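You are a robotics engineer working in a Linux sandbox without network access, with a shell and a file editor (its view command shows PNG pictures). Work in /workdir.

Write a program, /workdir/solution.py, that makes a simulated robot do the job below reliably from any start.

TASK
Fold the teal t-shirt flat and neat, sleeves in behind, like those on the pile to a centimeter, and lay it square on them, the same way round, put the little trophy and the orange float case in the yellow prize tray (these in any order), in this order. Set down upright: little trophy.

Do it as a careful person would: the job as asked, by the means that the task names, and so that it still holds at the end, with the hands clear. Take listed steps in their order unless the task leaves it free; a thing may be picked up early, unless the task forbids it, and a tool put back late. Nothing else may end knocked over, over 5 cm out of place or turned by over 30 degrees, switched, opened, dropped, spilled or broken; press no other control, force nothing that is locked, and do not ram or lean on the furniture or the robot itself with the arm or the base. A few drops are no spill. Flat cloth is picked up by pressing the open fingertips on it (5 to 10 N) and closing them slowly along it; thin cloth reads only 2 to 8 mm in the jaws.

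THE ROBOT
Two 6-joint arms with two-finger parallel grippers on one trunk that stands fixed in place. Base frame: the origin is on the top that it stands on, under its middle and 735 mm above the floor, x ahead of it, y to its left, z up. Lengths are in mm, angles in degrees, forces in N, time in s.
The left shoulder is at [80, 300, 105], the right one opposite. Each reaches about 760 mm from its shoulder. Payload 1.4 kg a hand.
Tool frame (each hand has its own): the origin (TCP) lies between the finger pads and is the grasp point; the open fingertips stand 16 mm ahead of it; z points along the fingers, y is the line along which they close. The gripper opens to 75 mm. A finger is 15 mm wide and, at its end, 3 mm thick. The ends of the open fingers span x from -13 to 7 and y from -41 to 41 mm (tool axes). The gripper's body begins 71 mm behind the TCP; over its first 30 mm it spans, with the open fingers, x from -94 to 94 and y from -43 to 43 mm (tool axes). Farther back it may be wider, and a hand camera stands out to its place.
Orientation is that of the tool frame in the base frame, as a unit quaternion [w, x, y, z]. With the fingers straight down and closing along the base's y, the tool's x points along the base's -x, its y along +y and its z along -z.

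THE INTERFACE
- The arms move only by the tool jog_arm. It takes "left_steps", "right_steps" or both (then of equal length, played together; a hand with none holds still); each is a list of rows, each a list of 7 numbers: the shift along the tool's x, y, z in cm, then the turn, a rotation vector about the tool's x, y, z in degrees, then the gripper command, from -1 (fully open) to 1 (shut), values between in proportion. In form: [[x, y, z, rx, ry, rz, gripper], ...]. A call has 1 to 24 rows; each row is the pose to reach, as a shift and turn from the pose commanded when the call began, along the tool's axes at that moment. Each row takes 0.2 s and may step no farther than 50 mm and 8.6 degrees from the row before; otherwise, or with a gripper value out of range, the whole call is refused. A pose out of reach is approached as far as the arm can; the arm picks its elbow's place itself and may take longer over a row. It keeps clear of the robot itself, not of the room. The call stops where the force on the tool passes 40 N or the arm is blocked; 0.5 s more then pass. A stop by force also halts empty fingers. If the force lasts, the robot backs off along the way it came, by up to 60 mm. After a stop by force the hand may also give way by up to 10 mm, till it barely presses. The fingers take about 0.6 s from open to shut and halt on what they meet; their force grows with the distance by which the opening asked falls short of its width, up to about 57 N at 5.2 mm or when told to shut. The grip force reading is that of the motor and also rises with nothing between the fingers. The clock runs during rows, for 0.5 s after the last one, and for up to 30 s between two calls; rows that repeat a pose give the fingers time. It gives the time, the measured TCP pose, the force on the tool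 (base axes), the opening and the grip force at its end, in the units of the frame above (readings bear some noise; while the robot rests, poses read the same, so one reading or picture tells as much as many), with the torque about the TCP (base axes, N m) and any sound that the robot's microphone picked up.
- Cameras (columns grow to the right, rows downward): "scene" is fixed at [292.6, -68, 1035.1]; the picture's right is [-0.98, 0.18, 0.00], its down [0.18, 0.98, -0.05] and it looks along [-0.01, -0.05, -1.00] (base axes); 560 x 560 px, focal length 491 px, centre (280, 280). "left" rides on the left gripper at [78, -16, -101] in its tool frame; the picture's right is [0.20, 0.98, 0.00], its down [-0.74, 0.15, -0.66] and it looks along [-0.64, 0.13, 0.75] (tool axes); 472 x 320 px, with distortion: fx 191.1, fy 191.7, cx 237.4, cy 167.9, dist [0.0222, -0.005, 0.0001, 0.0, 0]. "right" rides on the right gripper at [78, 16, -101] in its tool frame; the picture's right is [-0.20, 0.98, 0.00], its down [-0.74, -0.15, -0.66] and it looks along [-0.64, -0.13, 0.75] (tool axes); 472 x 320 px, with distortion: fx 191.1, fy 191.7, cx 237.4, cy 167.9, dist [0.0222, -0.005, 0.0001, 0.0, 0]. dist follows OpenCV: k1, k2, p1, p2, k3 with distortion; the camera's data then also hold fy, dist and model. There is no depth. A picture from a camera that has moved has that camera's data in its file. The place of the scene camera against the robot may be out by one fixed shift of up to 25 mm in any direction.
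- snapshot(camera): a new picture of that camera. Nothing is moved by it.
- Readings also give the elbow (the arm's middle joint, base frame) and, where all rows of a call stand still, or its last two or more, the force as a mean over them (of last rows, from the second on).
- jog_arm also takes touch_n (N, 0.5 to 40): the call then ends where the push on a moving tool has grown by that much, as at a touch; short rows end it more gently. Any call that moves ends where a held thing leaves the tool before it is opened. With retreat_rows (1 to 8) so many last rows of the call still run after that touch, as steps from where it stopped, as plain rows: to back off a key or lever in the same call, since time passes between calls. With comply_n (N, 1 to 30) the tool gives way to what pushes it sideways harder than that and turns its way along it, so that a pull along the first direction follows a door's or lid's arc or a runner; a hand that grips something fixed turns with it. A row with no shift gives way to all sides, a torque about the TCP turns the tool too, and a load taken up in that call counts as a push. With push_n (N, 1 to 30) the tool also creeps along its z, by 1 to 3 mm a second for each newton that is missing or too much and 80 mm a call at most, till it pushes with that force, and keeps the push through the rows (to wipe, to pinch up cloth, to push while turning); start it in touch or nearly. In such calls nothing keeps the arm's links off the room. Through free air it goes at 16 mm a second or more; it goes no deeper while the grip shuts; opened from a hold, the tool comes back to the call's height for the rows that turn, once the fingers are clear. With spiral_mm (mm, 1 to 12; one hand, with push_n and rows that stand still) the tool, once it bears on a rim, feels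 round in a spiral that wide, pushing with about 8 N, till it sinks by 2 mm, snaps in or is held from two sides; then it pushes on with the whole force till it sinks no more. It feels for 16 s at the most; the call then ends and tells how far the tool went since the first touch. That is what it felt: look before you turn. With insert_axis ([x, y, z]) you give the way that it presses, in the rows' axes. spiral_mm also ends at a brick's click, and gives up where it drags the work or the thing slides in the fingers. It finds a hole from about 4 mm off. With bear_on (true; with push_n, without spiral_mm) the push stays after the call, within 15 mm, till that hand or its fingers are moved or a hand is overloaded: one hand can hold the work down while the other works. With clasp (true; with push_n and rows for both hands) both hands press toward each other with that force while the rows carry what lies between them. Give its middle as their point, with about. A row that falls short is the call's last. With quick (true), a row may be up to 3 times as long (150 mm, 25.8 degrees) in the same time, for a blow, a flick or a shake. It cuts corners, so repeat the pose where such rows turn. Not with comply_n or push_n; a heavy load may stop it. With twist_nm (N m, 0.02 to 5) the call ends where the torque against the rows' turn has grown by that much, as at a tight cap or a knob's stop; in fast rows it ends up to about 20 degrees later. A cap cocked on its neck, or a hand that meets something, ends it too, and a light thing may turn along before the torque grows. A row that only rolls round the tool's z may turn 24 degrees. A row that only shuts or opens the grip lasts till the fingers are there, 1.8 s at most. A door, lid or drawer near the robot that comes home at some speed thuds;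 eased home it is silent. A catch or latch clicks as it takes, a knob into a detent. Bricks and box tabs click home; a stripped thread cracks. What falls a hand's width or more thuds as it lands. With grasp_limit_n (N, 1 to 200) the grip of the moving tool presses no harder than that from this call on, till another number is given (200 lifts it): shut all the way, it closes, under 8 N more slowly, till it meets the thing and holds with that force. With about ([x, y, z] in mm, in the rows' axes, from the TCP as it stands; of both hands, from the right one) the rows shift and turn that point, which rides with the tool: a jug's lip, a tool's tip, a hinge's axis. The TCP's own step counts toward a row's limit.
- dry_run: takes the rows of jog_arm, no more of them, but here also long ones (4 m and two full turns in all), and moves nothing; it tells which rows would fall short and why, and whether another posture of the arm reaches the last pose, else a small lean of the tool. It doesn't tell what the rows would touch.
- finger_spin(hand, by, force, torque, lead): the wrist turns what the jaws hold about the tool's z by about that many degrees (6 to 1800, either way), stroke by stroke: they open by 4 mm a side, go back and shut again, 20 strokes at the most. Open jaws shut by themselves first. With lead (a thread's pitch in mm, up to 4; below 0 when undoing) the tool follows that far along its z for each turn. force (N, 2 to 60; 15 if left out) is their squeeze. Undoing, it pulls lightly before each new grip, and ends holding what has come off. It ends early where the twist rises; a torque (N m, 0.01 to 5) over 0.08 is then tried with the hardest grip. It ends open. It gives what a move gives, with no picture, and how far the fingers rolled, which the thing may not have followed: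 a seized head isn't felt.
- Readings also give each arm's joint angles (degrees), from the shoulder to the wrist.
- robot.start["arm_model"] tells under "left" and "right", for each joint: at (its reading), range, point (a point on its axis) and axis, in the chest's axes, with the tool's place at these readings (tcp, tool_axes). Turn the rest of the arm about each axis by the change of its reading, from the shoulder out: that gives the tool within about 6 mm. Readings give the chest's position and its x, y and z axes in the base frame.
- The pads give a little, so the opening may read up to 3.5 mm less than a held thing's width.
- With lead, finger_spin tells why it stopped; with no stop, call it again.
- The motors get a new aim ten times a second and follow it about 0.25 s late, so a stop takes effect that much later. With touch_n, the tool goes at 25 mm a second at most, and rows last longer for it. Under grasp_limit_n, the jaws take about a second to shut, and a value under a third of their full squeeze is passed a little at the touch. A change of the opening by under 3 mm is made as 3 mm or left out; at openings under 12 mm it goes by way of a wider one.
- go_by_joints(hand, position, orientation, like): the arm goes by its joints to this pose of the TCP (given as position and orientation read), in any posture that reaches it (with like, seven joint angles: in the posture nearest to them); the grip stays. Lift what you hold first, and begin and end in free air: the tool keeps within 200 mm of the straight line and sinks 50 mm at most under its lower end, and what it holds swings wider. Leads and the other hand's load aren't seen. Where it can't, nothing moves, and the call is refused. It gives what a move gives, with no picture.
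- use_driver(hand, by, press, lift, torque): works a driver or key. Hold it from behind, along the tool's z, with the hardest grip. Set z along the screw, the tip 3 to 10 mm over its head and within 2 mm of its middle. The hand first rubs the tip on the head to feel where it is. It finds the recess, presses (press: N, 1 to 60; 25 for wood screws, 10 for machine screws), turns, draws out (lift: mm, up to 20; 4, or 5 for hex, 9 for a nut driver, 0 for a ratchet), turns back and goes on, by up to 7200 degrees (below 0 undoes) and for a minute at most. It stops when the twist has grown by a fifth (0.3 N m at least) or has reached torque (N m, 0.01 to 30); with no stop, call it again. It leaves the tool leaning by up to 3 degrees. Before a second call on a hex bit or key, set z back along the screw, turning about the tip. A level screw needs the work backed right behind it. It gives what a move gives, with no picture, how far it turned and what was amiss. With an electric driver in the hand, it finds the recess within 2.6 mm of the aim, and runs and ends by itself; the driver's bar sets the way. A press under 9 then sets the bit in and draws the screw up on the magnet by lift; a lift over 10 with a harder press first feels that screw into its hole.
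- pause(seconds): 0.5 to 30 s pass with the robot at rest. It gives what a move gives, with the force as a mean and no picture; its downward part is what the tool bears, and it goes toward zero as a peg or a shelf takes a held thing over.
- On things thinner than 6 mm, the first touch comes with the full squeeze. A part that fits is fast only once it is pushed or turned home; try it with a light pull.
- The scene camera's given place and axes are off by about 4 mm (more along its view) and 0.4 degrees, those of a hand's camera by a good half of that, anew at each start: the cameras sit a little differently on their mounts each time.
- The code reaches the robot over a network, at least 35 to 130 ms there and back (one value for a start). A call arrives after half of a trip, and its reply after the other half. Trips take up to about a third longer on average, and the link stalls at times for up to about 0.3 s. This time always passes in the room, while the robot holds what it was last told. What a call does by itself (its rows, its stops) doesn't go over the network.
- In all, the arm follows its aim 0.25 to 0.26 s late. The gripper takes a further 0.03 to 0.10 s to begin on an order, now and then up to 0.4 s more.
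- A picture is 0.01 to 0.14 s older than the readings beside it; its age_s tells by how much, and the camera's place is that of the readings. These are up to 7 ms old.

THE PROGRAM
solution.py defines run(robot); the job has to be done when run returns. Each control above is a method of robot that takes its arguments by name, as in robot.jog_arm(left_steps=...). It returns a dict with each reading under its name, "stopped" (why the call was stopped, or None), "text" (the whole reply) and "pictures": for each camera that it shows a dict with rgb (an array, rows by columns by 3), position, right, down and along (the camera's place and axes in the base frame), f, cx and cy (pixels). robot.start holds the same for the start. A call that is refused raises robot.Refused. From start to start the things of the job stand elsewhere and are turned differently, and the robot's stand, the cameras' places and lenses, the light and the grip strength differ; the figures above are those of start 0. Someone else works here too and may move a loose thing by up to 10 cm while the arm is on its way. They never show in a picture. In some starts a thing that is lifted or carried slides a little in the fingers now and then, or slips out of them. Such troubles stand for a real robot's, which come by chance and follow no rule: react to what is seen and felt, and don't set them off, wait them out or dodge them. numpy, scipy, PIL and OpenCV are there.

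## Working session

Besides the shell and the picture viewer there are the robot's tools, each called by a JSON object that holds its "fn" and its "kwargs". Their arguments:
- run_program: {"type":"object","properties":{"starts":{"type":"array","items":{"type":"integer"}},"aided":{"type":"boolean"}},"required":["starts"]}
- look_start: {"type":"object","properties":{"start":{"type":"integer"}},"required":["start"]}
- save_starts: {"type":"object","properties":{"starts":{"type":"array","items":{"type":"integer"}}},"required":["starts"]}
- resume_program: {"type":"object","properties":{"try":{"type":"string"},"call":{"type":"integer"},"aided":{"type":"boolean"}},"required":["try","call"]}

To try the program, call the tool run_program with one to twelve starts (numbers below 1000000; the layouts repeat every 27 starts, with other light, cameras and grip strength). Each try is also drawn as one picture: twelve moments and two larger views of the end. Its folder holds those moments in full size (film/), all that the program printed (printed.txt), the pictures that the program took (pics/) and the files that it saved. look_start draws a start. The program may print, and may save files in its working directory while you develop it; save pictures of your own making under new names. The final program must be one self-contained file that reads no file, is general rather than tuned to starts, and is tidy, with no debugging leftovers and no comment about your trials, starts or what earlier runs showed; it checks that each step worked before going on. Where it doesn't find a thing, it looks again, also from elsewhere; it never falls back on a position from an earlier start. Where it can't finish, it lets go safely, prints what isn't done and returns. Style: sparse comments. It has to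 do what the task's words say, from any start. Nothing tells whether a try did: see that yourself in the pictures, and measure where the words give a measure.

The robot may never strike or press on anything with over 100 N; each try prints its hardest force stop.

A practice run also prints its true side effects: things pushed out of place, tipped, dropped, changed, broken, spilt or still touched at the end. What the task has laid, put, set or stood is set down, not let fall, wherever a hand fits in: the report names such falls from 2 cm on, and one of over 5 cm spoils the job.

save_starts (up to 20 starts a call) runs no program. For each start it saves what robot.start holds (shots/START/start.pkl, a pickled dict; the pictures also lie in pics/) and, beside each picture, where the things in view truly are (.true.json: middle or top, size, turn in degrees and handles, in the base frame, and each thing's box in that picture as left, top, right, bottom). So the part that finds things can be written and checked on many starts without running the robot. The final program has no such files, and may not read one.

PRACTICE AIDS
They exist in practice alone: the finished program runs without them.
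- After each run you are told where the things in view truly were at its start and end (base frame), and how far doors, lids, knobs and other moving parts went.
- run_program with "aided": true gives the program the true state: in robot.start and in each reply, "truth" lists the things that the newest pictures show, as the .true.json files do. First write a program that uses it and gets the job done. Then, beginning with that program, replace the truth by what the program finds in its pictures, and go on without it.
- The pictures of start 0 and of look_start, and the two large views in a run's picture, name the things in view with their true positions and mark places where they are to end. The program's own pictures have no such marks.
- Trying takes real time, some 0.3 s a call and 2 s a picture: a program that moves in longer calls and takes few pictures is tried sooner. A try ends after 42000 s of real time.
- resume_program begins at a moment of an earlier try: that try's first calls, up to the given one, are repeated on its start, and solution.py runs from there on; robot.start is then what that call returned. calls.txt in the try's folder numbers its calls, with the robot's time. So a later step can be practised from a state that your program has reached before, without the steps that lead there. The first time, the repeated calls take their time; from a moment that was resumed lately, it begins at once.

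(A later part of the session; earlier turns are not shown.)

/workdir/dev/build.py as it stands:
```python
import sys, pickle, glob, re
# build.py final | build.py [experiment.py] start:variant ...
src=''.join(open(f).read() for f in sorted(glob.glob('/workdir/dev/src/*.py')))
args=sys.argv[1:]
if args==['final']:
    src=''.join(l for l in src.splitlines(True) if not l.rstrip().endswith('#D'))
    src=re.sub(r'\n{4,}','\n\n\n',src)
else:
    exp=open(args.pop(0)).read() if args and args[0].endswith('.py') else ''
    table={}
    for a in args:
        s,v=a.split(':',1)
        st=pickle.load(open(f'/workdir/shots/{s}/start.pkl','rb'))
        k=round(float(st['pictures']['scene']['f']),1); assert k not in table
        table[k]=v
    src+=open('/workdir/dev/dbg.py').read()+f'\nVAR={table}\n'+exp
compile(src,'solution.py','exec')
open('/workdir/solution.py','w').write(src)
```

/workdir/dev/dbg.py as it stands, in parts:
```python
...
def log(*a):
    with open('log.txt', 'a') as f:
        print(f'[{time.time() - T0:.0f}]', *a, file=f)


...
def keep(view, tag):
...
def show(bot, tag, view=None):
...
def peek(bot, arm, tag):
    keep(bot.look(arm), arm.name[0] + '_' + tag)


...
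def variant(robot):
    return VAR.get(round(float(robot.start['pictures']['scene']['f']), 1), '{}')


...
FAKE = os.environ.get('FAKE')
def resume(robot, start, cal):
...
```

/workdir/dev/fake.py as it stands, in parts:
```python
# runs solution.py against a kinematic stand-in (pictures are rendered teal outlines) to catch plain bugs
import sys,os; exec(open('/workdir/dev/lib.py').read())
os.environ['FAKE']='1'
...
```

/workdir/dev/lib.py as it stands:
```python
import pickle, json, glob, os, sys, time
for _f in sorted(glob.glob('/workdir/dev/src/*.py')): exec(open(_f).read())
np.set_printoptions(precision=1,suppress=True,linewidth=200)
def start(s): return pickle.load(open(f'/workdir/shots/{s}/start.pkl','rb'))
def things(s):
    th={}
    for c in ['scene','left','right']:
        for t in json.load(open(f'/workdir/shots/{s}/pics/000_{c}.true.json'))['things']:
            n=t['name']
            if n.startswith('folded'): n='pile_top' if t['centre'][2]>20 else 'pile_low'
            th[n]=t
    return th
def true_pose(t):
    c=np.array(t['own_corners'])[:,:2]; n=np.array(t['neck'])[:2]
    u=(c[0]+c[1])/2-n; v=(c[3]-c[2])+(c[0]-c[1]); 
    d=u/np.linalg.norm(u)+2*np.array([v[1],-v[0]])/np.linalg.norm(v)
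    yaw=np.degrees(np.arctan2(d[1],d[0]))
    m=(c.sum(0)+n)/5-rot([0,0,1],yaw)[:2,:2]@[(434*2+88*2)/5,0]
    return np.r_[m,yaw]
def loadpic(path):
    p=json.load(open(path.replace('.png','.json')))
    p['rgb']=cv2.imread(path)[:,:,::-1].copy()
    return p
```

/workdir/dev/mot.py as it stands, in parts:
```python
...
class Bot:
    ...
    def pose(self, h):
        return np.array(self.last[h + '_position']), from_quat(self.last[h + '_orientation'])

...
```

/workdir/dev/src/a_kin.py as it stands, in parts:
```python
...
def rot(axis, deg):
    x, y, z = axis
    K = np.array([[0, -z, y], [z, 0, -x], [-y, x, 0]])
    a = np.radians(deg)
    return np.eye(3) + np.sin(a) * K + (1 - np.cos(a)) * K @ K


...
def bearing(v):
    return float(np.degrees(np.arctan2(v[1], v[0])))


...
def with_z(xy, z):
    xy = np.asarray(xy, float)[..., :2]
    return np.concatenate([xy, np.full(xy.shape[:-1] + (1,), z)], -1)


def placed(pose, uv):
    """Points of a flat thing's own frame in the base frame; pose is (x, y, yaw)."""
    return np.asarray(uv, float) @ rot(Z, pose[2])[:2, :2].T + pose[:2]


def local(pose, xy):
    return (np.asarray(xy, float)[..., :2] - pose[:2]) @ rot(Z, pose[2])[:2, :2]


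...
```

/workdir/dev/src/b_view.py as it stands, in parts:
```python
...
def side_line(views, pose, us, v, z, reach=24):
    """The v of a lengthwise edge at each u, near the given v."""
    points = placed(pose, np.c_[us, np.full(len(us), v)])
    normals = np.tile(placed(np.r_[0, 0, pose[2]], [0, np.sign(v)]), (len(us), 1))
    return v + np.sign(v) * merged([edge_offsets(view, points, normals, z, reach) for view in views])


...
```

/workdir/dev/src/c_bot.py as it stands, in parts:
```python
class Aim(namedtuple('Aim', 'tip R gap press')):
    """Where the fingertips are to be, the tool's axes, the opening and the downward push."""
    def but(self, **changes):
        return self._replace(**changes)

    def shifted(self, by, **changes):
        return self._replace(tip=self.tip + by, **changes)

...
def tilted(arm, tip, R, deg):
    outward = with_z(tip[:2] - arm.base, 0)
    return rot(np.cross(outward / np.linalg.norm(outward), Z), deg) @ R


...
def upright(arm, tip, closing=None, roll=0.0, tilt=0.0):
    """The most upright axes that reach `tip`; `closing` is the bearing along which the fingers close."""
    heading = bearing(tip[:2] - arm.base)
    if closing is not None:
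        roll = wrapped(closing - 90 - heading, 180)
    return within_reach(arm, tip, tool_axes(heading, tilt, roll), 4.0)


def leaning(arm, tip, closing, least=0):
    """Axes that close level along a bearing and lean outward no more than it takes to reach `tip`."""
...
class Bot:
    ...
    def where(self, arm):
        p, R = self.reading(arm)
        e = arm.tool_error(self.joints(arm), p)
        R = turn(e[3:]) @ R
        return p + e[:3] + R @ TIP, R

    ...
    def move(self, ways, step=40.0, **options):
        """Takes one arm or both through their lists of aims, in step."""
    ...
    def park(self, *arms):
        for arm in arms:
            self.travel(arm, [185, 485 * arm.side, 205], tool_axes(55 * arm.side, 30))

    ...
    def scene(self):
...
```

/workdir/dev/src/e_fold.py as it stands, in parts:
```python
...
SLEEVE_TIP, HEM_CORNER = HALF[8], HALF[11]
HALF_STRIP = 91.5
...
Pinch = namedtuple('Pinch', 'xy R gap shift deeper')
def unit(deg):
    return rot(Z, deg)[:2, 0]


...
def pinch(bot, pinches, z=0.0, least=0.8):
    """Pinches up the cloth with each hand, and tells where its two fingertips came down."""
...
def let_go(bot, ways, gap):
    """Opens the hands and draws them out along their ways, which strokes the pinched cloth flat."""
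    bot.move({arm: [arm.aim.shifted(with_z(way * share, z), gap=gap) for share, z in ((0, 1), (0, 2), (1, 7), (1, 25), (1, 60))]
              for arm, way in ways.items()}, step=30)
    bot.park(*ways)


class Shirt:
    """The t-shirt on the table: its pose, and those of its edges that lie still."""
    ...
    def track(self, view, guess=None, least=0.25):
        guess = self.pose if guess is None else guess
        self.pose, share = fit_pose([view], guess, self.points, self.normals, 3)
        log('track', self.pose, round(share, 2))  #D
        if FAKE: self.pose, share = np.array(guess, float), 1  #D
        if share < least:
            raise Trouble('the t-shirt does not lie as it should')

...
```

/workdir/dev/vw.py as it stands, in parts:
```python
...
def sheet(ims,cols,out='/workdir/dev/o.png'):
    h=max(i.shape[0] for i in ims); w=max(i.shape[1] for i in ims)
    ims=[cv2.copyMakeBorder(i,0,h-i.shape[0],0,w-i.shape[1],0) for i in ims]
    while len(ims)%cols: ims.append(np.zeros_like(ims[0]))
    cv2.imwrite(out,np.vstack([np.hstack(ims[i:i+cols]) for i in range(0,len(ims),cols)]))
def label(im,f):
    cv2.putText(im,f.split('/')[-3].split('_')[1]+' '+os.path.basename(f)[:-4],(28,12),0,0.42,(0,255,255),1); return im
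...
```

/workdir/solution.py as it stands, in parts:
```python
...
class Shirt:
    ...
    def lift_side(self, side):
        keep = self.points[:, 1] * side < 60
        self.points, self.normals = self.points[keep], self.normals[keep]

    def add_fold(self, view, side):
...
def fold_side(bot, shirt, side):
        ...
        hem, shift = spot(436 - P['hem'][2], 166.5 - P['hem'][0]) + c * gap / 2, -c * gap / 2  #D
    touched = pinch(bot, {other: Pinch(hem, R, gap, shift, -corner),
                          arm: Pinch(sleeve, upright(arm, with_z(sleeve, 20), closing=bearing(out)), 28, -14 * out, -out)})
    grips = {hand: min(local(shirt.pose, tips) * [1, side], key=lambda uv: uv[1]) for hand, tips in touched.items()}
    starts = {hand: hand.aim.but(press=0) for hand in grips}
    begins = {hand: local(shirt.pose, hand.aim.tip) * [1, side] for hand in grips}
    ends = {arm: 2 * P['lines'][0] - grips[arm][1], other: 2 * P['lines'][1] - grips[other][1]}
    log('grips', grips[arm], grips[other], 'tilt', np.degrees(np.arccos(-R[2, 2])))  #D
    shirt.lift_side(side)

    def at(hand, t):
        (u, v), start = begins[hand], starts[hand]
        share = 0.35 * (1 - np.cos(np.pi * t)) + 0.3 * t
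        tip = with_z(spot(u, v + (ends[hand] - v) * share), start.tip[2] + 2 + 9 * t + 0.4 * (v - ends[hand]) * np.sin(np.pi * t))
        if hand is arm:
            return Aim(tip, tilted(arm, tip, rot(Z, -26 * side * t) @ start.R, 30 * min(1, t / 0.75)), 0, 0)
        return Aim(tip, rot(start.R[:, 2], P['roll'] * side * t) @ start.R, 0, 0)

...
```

```bash
cd /workdir; cat > dev/e14.py <<'E'
def trial(bot, shirt, side, tag, u_in=12, depth=16, gap=32, off=0, roll=None, high=0.45, endz=20, du=0, across=0, keepit=False):
    arm, other = bot.arms[::side]
    spot = lambda u, v: placed(shirt.pose, [u, v * side])
    out, corner = unit(shirt.pose[2] + 103 * side), unit(shirt.pose[2] + 45 * side)
    sleeve = spot(*SLEEVE_TIP) - 9 * out
    inner = spot(436 - u_in, 166.5 - depth)
    heading = bearing(inner - other.base) - off * side
    R = leaning(other, with_z(inner, 10), heading + 90, 36)
    c = R[:2, 1] * np.sign(R[1, 1]) * side
    roll = 1.6 * abs(heading) if roll is None else roll
    hem = Pinch(inner + c * gap / 2, R, gap, -c * gap / 2, -corner) if not across else Pinch(spot(*HEM_CORNER) - across * corner, R, gap, np.zeros(2), -corner)
    touched = pinch(bot, {other: hem, arm: Pinch(sleeve, upright(arm, with_z(sleeve, 20), closing=bearing(out)), 28, -14 * out, -out)})
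    peek(bot, other, tag + 'shut')
    grips = {hand: min(local(shirt.pose, tips) * [1, side], key=lambda uv: uv[1]) for hand, tips in touched.items()}
    starts = {hand: hand.aim.but(press=0) for hand in grips}
    begins = {hand: local(shirt.pose, hand.aim.tip) * [1, side] for hand in grips}
    ends = {arm: 200 - grips[arm][1], other: 178 - grips[other][1]}
    log(tag, 'grips', local(shirt.pose, touched[other]).ravel(), 'tilt', np.degrees(np.arccos(-R[2, 2])), 'roll', roll)

    def at(hand, t):
        (u, v), start = begins[hand], starts[hand]
        share = 0.35 * (1 - np.cos(np.pi * t)) + 0.3 * t
        if hand is arm:
            tip = with_z(spot(u, v + (ends[hand] - v) * share), start.tip[2] + 2 + 14 * t + 0.4 * (v - ends[hand]) * np.sin(np.pi * t))
            return Aim(tip, tilted(arm, tip, rot(Z, -26 * side * t) @ start.R, 30 * min(1, t / 0.75)), 0, 0)
        tip = with_z(spot(u + du * min(1, 3 * t), v + (ends[hand] - v) * share), start.tip[2] + 2 + (endz - 2) * t + high * (v - ends[hand]) * np.sin(np.pi * t))
        return Aim(tip, rot(start.R[:, 2], roll * side * t) @ start.R, 0, 0)
    for part in (range(9), range(9, 17)):
        bot.move({hand: [at(hand, k / 16) for k in part] for hand in grips}, step=45)
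        view = bot.scene()
        shirt.track(view, least=0.1)
    us = np.arange(20.0, 426, 6)
    log('held', (side * side_line([view], shirt.pose, us, side * (HALF_STRIP + 4), 6, 22))[::-6][:5], local(shirt.pose, bot.where(other)[0]))
    peek(bot, other, tag + 'held')
    if keepit:
        let_go(bot, {hand: 12 * unit(shirt.pose[2] - 90 * side) for hand in (arm, other)}, 18)
        return
    bot.move({hand: [at(hand, k / 16) for k in range(16, -1, -2)] + [at(hand, 0).shifted(with_z(7 * (out if hand is arm else corner), 3))] for hand in grips}, step=45)
    let_go(bot, {arm: 15 * out, other: 15 * corner}, 24)


def run(robot):
    bot = resume(robot, 22, '022_start22')
    shirt = Shirt(np.array([73, -52, 0.0]))
    for tag, kw in eval(variant(robot)).items():
        try:
            shirt.track(keep(bot.scene(), 'S_before'))
            trial(bot, shirt, 1, tag, **kw)
        except Trouble as e:
            log(e)
            bot.move({arm: [arm.aim.shifted(z * Z, gap=30, press=0) for z in (0, 2, 60)] for arm in bot.arms})
            bot.park(*bot.arms)
    show(bot, 'end')
E
python3 dev/build.py dev/e14.py "22:dict(A=dict(),B=dict(gap=42),C=dict(off=20,gap=36),D=dict(off=20,gap=36,depth=13,u_in=16),E=dict(across=11,gap=24,roll=80),F=dict(off=12,gap=40,depth=20,u_in=14),G=dict(u_in=8,depth=12,gap=32,keepit=True))"; python3 dev/fake.py 22 | grep -v "track\|gaps\|held" | cut -c1-150
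```

```text
[0] A grips [396.4 168.3 417.9 144.7] tilt 36.0 roll 67.77765605440264
[1] B grips [389.7 175.7 418.  144.6] tilt 36.0 roll 67.77765605440264
[2] C grips [404.3 178.5 418.1 145.2] tilt 36.0 roll 35.777656054402634
[3] D grips [400.1 181.3 414.1 148.2] tilt 36.0 roll 36.540409579326244
[4] E grips [414.  161.9 430.2 144.2] tilt 36.0 roll 80
[4] F grips [395.8 175.5 416.  140.9] tilt 36.0 roll 48.32656566863566
[5] G grips [400.4 172.3 422.  148.7] tilt 36.0 roll 67.8176556701395
22 calls 85 t 227
```

{"fn": "resume_program", "kwargs": {"try": "022_start22", "call": 65, "aided": true}}

```text
start 22: the program ran to its end; ended at 259 s after 194 calls; force stops 0; side effects: none; picture: runs/023_start22/film.png
truly, at the start (base frame, mm): teal t-shirt middle [356.0, -60.0, 2.0], its own corners (two of the hem, then the upper outer ends) [[587.0, 107.0, 2.0], [587.0, -226.0, 2.0], [241.0, -312.0, 3.0], [241.0, 192.0, 3.0]], the middle of its top edge [153.0, -60.0, 2.0], 100% lying open; little trophy middle [410.0, -284.0, 26.0], turned -33.0 degrees; derby tray top [340.0, -401.0, 4.0], turned 94.0 degrees; orange float case middle [563.0, -421.0, 11.0], turned -57.0 degrees; folded teal t-shirt middle [429.0, 322.0, 31.0], turned 96.0 degrees; folded teal t-shirt middle [429.0, 315.0, 10.0], turned 93.0 degrees; spoon case middle [392.0, 507.0, 8.0], turned 82.0 degrees; jig case middle [482.0, 510.0, 8.0], turned 96.0 degrees; sinker tin middle [302.0, 505.0, 8.0], turned 90.0 degrees; yellow prize tray middle [340.0, -401.0, 14.0], turned 94.0 degrees; flat box left side middle [399.0, 591.0, 2.0], turned to 0.0 degrees (shut 90.0, open 0.0); flat box left front ear middle [495.0, 591.0, 2.0], turned to -0.0 degrees (shut 90.0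, open 0.0); flat box middle [399.0, 705.0, 2.0], turned 90.0 degrees; flat box front wall middle [493.0, 705.0, 2.0], turned to -0.0 degrees (shut 90.0, open 0.0); flat box wall top middle [519.0, 705.0, 2.0], turned to -0.0 degrees (shut 90.0, open 0.0); flat box inner wall middle [544.0, 705.0, 2.0], turned to 0.0 degrees (shut 90.0, open 0.0)
truly, at the end (base frame, mm): teal t-shirt middle [348.0, -22.0, 4.0], its own corners (two of the hem, then the upper outer ends) [[606.0, 85.0, 3.0], [543.0, -206.0, 2.0], [186.0, -245.0, 3.0], [274.0, 215.0, 2.0]], the middle of its top edge [156.0, 19.0, 2.0], 95% lying open; little trophy middle [410.0, -284.0, 26.0], turned -33.0 degrees; derby tray top [340.0, -401.0, 4.0], turned 94.0 degrees; orange float case middle [563.0, -421.0, 11.0], turned -57.0 degrees; sinker tin middle [302.0, 505.0, 8.0], turned 90.0 degrees; yellow prize tray middle [340.0, -401.0, 14.0], turned 94.0 degrees; flat box left back ear middle [305.0, 591.0, 2.0], turned to 0.0 degrees (shut 90.0, open 0.0); spoon case middle [392.0, 507.0, 8.0], turned 82.0 degrees; flat box left side middle [399.0, 591.0, 2.0], turned to 0.0 degrees (shut 90.0, open 0.0); folded teal t-shirt middle [429.0, 322.0, 31.0], turned 96.0 degrees; folded teal t-shirt middle [429.0, 315.0, 10.0], turned 93.0 degrees; jig case middle [482.0, 510.0, 8.0], turned 96.0 degrees; flat box middle [399.0, 705.0, 2.0], turned 90.0 degrees; flat box left front ear middle [495.0, 591.0, 2.0], turned to -0.0 degrees (shut 90.0, open 0.0); flat box front wall middle [493.0, 705.0, 2.0], turned to -0.0 degrees (shut 90.0, open 0.0)
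truly, parts that move: flat box left side turns from 90 (shut) to 0 (open) degrees: 0 at the start, 0 to 0 on the way, 0 at the end; flat box left front ear turns from 90 (shut) to 0 (open) degrees: -0 at the start, -0 to -0 on the way, -0 at the end; flat box front wall turns from 90 (shut) to 0 (open) degrees: -0 at the start, -0 to -0 on the way, -0 at the end; flat box wall top turns from 90 (shut) to 0 (open) degrees: -0 at the start, -0 to -0 on the way, -0 at the end; flat box inner wall turns from 90 (shut) to 0 (open) degrees: 0 at the start, 0 to 0 on the way, 0 at the end; flat box left lid wing turns from 90 (shut) to 0 (open) degrees: 0 at the start, 0 to 0 on the way, 0 at the end; flat box left back ear turns from 90 (shut) to 0 (open) degrees: 0 at the start, 0 to 0 on the way, 0 at the end; flat box back wall turns from 90 (shut) to 0 (open) degrees: -0 at the start, -0 to -0 on the way, -0 at the end
```

```bash
cd /workdir; grep -v ' t=\|pic ' runs/023_start22/log.txt | sed 's/^\[[0-9]*\] //; s/\.[0-9][0-9]*\b/&/g; s/  */ /g' | cut -c1-110 | tr '\n' ';' | sed 's/track/T/g; s/\(\.[0-9]\)[0-9]*/\1/g'; cat > dev/zz.py <<'E'
# zz.py COLS files : the middle of hand pictures
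import sys; _a=sys.argv; sys.argv=_a[:1]
exec(open('/workdir/dev/vw.py').read())
sheet([label(cv2.imread(f)[10:190,135:345].copy(),f) for f in _a[2:] if f.endswith('png')],int(_a[1]))
E
python3 dev/zz.py 6 runs/023_start22/v/*_r_*.png
```

```text
T [ 73.5 -52.5 0.1] 0.9;gaps [1.8, 1.8];A grips [404.1 177.1 425.7 153.6] tilt 36.0 roll 67.7;T [ 86.7 -36.6 -2.5] 0.2;T [ 89.7 -32.2 -3.3] 0.2;held [ nan 84.5 nan 80.6 81.6] [419.6 25.1];T [ 93.7 -24.9 -2.9] 0.3;gaps [0.0, 0.0];gaps [0.0, 0.0];gaps [1.5, 0.0];gaps [0.0];the cloth could not be pinched up;T [102.3 -15.1 -4.5] 0.3;gaps [0.0, 0.0];gaps [0.0, 0.0];gaps [0.0, 0.0];gaps [1.2, 0.0];the cloth could not be pinched up;T [112.2 -7.1 -5.8] 0.3;gaps [0.0, 0.0];gaps [0.0, 0.0];gaps [0.0, 0.0];gaps [2.4, 0.0];the cloth could not be pinched up;T [121. -0.1 -5.9] 0.4;gaps [0.0, 0.0];gaps [1.8, 0.0];gaps [0.0];gaps [0.0];the cloth could not be pinched up;T [126.4 3.2 -7. ] 0.3;gaps [2.1, 0.0];gaps [0.0];gaps [0.0];gaps [1.5];F grips [393.9 174.9 422.4 146.8] tilt 43.8 roll 42.0;T [138. 8.5 -9.8] 0.2;T [143.2 14.9 -11.2] 0.2;held [ nan 83.1 nan 81.8 84.2] [417.5 33.8];T [151. 21.1 -11.8] 0.2;the t-shirt does not lie as it should;end {'centre': [348.0, -22.0, 4.0], 'top_z': 25.0, 'own_corners': [[606.0, 85.0, 3.0], [543.0, -206.0, 2.0], [;
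```

View /workdir/dev/o.png

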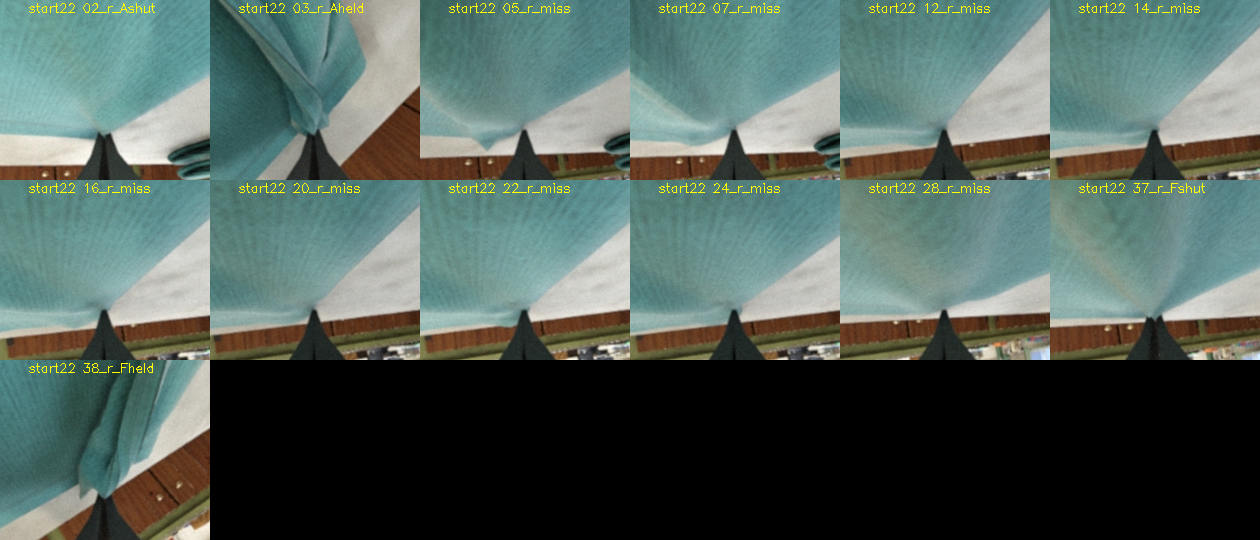

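```bash
cd /workdir; python3 - <<'E'
p='dev/e14.py'; s=open(p).read()
s=s.replace("keepit=False)","keepit=True, endv=40, open=30)").replace("other: 178 - grips[other][1]}","other: endv}")
s=s.replace("        let_go(bot, {hand: 12 * unit(shirt.pose[2] - 90 * side) for hand in (arm, other)}, 18)\n","""        bot.move({other: [other.aim.but(gap=open)] * 2})
        peek(bot, other, tag + 'open')
        let_go(bot, {hand: 12 * unit(shirt.pose[2] - 90 * side) for hand in (arm, other)}, 24)
        view = keep(bot.scene(), 'S_' + tag)
        shirt.track(view)
        shirt.add_fold(view, side)
""").replace("    for part in (range(9), range(9, 17)):","    shirt.lift_side(side)\n    for part in (range(9), range(9, 17)):")
s=s.replace("in eval(variant(robot)).items():","in [list(eval(variant(robot)).items())[nth()]]:").replace("    show(bot, 'end')\n","")
open(p,'w').write(s)
p='dev/dbg.py'; s=open(p).read()
s+='''

def nth():
    """How many tries have been made since the build."""
    return 0 if FAKE else max(int(d[:3]) for d in os.listdir('/workdir/runs') if os.path.exists(f'/workdir/runs/{d}/printed.txt')) - BUILT
'''
open(p,'w').write(s)
p='dev/build.py'; s=open(p).read()
s=s.replace("f'\\nVAR={table}\\n'","f'\\nVAR={table}\\nBUILT={max(int(d[:3]) for d in os.listdir(\"/workdir/runs\"))}\\n'").replace("import sys,","import os, sys,")
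open(p,'w').write(s)
E
python3 dev/build.py dev/e14.py "22:dict(A=dict(across=15,gap=28,roll=80,endz=45,high=0.3),B=dict(across=15,gap=28,roll=-90,endz=45,high=0.3),C=dict(across=15,gap=28,roll=0,endz=45,high=0.3),D=dict(endz=45,high=0.3,roll=60))"; python3 dev/fake.py 22 | grep -v "track\|gaps\|held" | cut -c1-150; grep BUILT= solution.py
```

```text
[0] A grips [409.8 160.6 428.7 139.9] tilt 36.0 roll 80
[1] fold 1 [92. 92. 92. 92. 92. 92. 92. 92. 92. 92. 92. 92.]
22 calls 14 t 28
BUILT=23
```

{"fn": "resume_program", "kwargs": {"try": "022_start22", "call": 65}}

```text
start 22: the program ran to its end; ended at 79 s after 22 calls; force stops 0; side effects: none; picture: runs/024_start22/film.png
truly, at the start (base frame, mm): teal t-shirt middle [356.0, -60.0, 2.0], its own corners (two of the hem, then the upper outer ends) [[587.0, 107.0, 2.0], [587.0, -226.0, 2.0], [241.0, -312.0, 3.0], [241.0, 192.0, 3.0]], the middle of its top edge [153.0, -60.0, 2.0], 100% lying open; little trophy middle [410.0, -284.0, 26.0], turned -33.0 degrees; derby tray top [340.0, -401.0, 4.0], turned 94.0 degrees; orange float case middle [563.0, -421.0, 11.0], turned -57.0 degrees; folded teal t-shirt middle [429.0, 322.0, 31.0], turned 96.0 degrees; folded teal t-shirt middle [429.0, 315.0, 10.0], turned 93.0 degrees; spoon case middle [392.0, 507.0, 8.0], turned 82.0 degrees; jig case middle [482.0, 510.0, 8.0], turned 96.0 degrees; sinker tin middle [302.0, 505.0, 8.0], turned 90.0 degrees; yellow prize tray middle [340.0, -401.0, 14.0], turned 94.0 degrees; flat box left side middle [399.0, 591.0, 2.0], turned to 0.0 degrees (shut 90.0, open 0.0); flat box left front ear middle [495.0, 591.0, 2.0], turned to -0.0 degrees (shut 90.0, open 0.0); flat box middle [399.0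, 705.0, 2.0], turned 90.0 degrees; flat box front wall middle [493.0, 705.0, 2.0], turned to -0.0 degrees (shut 90.0, open 0.0); flat box wall top middle [519.0, 705.0, 2.0], turned to -0.0 degrees (shut 90.0, open 0.0); flat box inner wall middle [544.0, 705.0, 2.0], turned to 0.0 degrees (shut 90.0, open 0.0)
truly, at the end (base frame, mm): teal t-shirt middle [293.0, -80.0, 6.0], its own corners (two of the hem, then the upper outer ends) [[518.0, -2.0, 28.0], [512.0, -209.0, 2.0], [160.0, -291.0, 2.0], [185.0, -78.0, 21.0]], the middle of its top edge [101.0, -31.0, 2.0], 73% lying open; little trophy middle [410.0, -284.0, 26.0], turned -33.0 degrees; derby tray top [340.0, -401.0, 4.0], turned 94.0 degrees; orange float case middle [563.0, -421.0, 11.0], turned -57.0 degrees; sinker tin middle [302.0, 505.0, 8.0], turned 90.0 degrees; flat box left lid wing middle [213.0, 601.0, 2.0], turned to 0.0 degrees (shut 90.0, open 0.0); flat box left back ear middle [305.0, 591.0, 2.0], turned to 0.0 degrees (shut 90.0, open 0.0); yellow prize tray middle [340.0, -401.0, 14.0], turned 94.0 degrees; spoon case middle [392.0, 507.0, 8.0], turned 82.0 degrees; box leaflet middle [3.0, 705.0, 133.0], turned 90.0 degrees; flat box lid middle [215.0, 705.0, 2.0], turned to -0.0 degrees (shut 90.0, open 0.0); flat box lid flap middle [131.0, 705.0, 2.0], turned to 0.0 degrees (shut 90.0, open 0.0); flat box left side middle [399.0, 591.0, 2.0], turned to 0.0 degrees (shut 90.0, open 0.0); flat box back wall middle [304.0, 705.0, 2.0], turned to -0.0 degrees (shut 90.0, open 0.0); folded teal t-shirt middle [429.0, 322.0, 31.0], turned 96.0 degrees; folded teal t-shirt middle [429.0, 315.0, 10.0], turned 93.0 degrees
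truly, parts that move: flat box left side turns from 90 (shut) to 0 (open) degrees: 0 at the start, 0 to 0 on the way, 0 at the end; flat box left front ear turns from 90 (shut) to 0 (open) degrees: -0 at the start, -0 to -0 on the way, -0 at the end; flat box front wall turns from 90 (shut) to 0 (open) degrees: -0 at the start, -0 to -0 on the way, -0 at the end; flat box wall top turns from 90 (shut) to 0 (open) degrees: -0 at the start, -0 to -0 on the way, -0 at the end; flat box inner wall turns from 90 (shut) to 0 (open) degrees: 0 at the start, 0 to 0 on the way, 0 at the end; flat box left lid wing turns from 90 (shut) to 0 (open) degrees: 0 at the start, 0 to 0 on the way, 0 at the end; flat box left back ear turns from 90 (shut) to 0 (open) degrees: 0 at the start, 0 to 0 on the way, 0 at the end; flat box lid turns from 90 (shut) to 0 (open) degrees: -0 at the start, -0 to -0 on the way, -0 at the end
```

```bash
cd /workdir; ls runs | tail -2; grep -v ' t=\|pic ' runs/024_start22/log.txt | cut -c1-120; cat runs/024_start22/printed.txt | tail -3
```

```text
023_start22
024_start22
[4] track [ 73.4 -52.5   0.1] 0.99
[53] gaps [2.1, 1.8]
[54] B grips [418.3 167.1 437.1 146.4] tilt 36.0 roll -90
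[108] track [ 80.7 -33.3  -1.5] 0.28
[169] track [100.5 -32.5  -7.3] 0.24
[169] held [ nan  nan  nan  nan 82.2] [398.7  78.5]
[216] track [ 96.3 -30.1  -5.7] 0.4
[216] fold 1 [89.5 92.6 90.1 86.3 82.3 80.1 78.4 76.4 73.9  nan 80.6 84.5]
```

```bash
cd /workdir; ls; ls dev dev/src runs; wc -l dev/src/*.py
```

```text
dev
pics
runs
shots
solution.py
start0
dev:
base.py
build.py
cal0.py
dbg.py
e1.py
e10.py
e11.py
e12.py
e13.py
e14.py
e2.py
e3.py
e4.py
e5.py
e6.py
e7.py
e8.py
e9.py
fake.py
kin.py
lib.py
m0.png
m1.png
m2.png
mont.py
mot.py
o.png
o2.png
pnp.pkl
sh.py
src
t1.py
t10.py
t2.py
t3.py
t4.py
t5.py
t6.py
t7.py
t8.py
t9.py
tmpl.py
view.py
vis.py
vw.py
zz.py

dev/src:
a_kin.py
b_view.py
c_bot.py
d_find.py
e_fold.py
f_stack.py
g_main.py

runs:
002_start1
004_start24
005_start21
005_start22
005_start3
005_start9
006_start14
006_start16
006_start21
006_start22
006_start24
006_start3
006_start7
006_start9
007_start17
007_start23
007_start5
008_start1
008_start21
008_start5
009_start17
009_start21
009_start5
010_start14
010_start17
010_start21
010_start23
010_start3
010_start5
011_start3
012_start14
013_start21
014_start21
015_start21
016_start21
017_start21
018_start21
019_start21
020_start21
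021_start21
022_start0
022_start12
022_start15
022_start16
022_start2
022_start20
022_start22
022_start25
022_start26
022_start6
022_start7
022_start9
023_start22
024_start22
  162 dev/src/a_kin.py
  241 dev/src/b_view.py
  201 dev/src/c_bot.py
   82 dev/src/d_find.py
  237 dev/src/e_fold.py
   92 dev/src/f_stack.py
   90 dev/src/g_main.py
 1105 total
```

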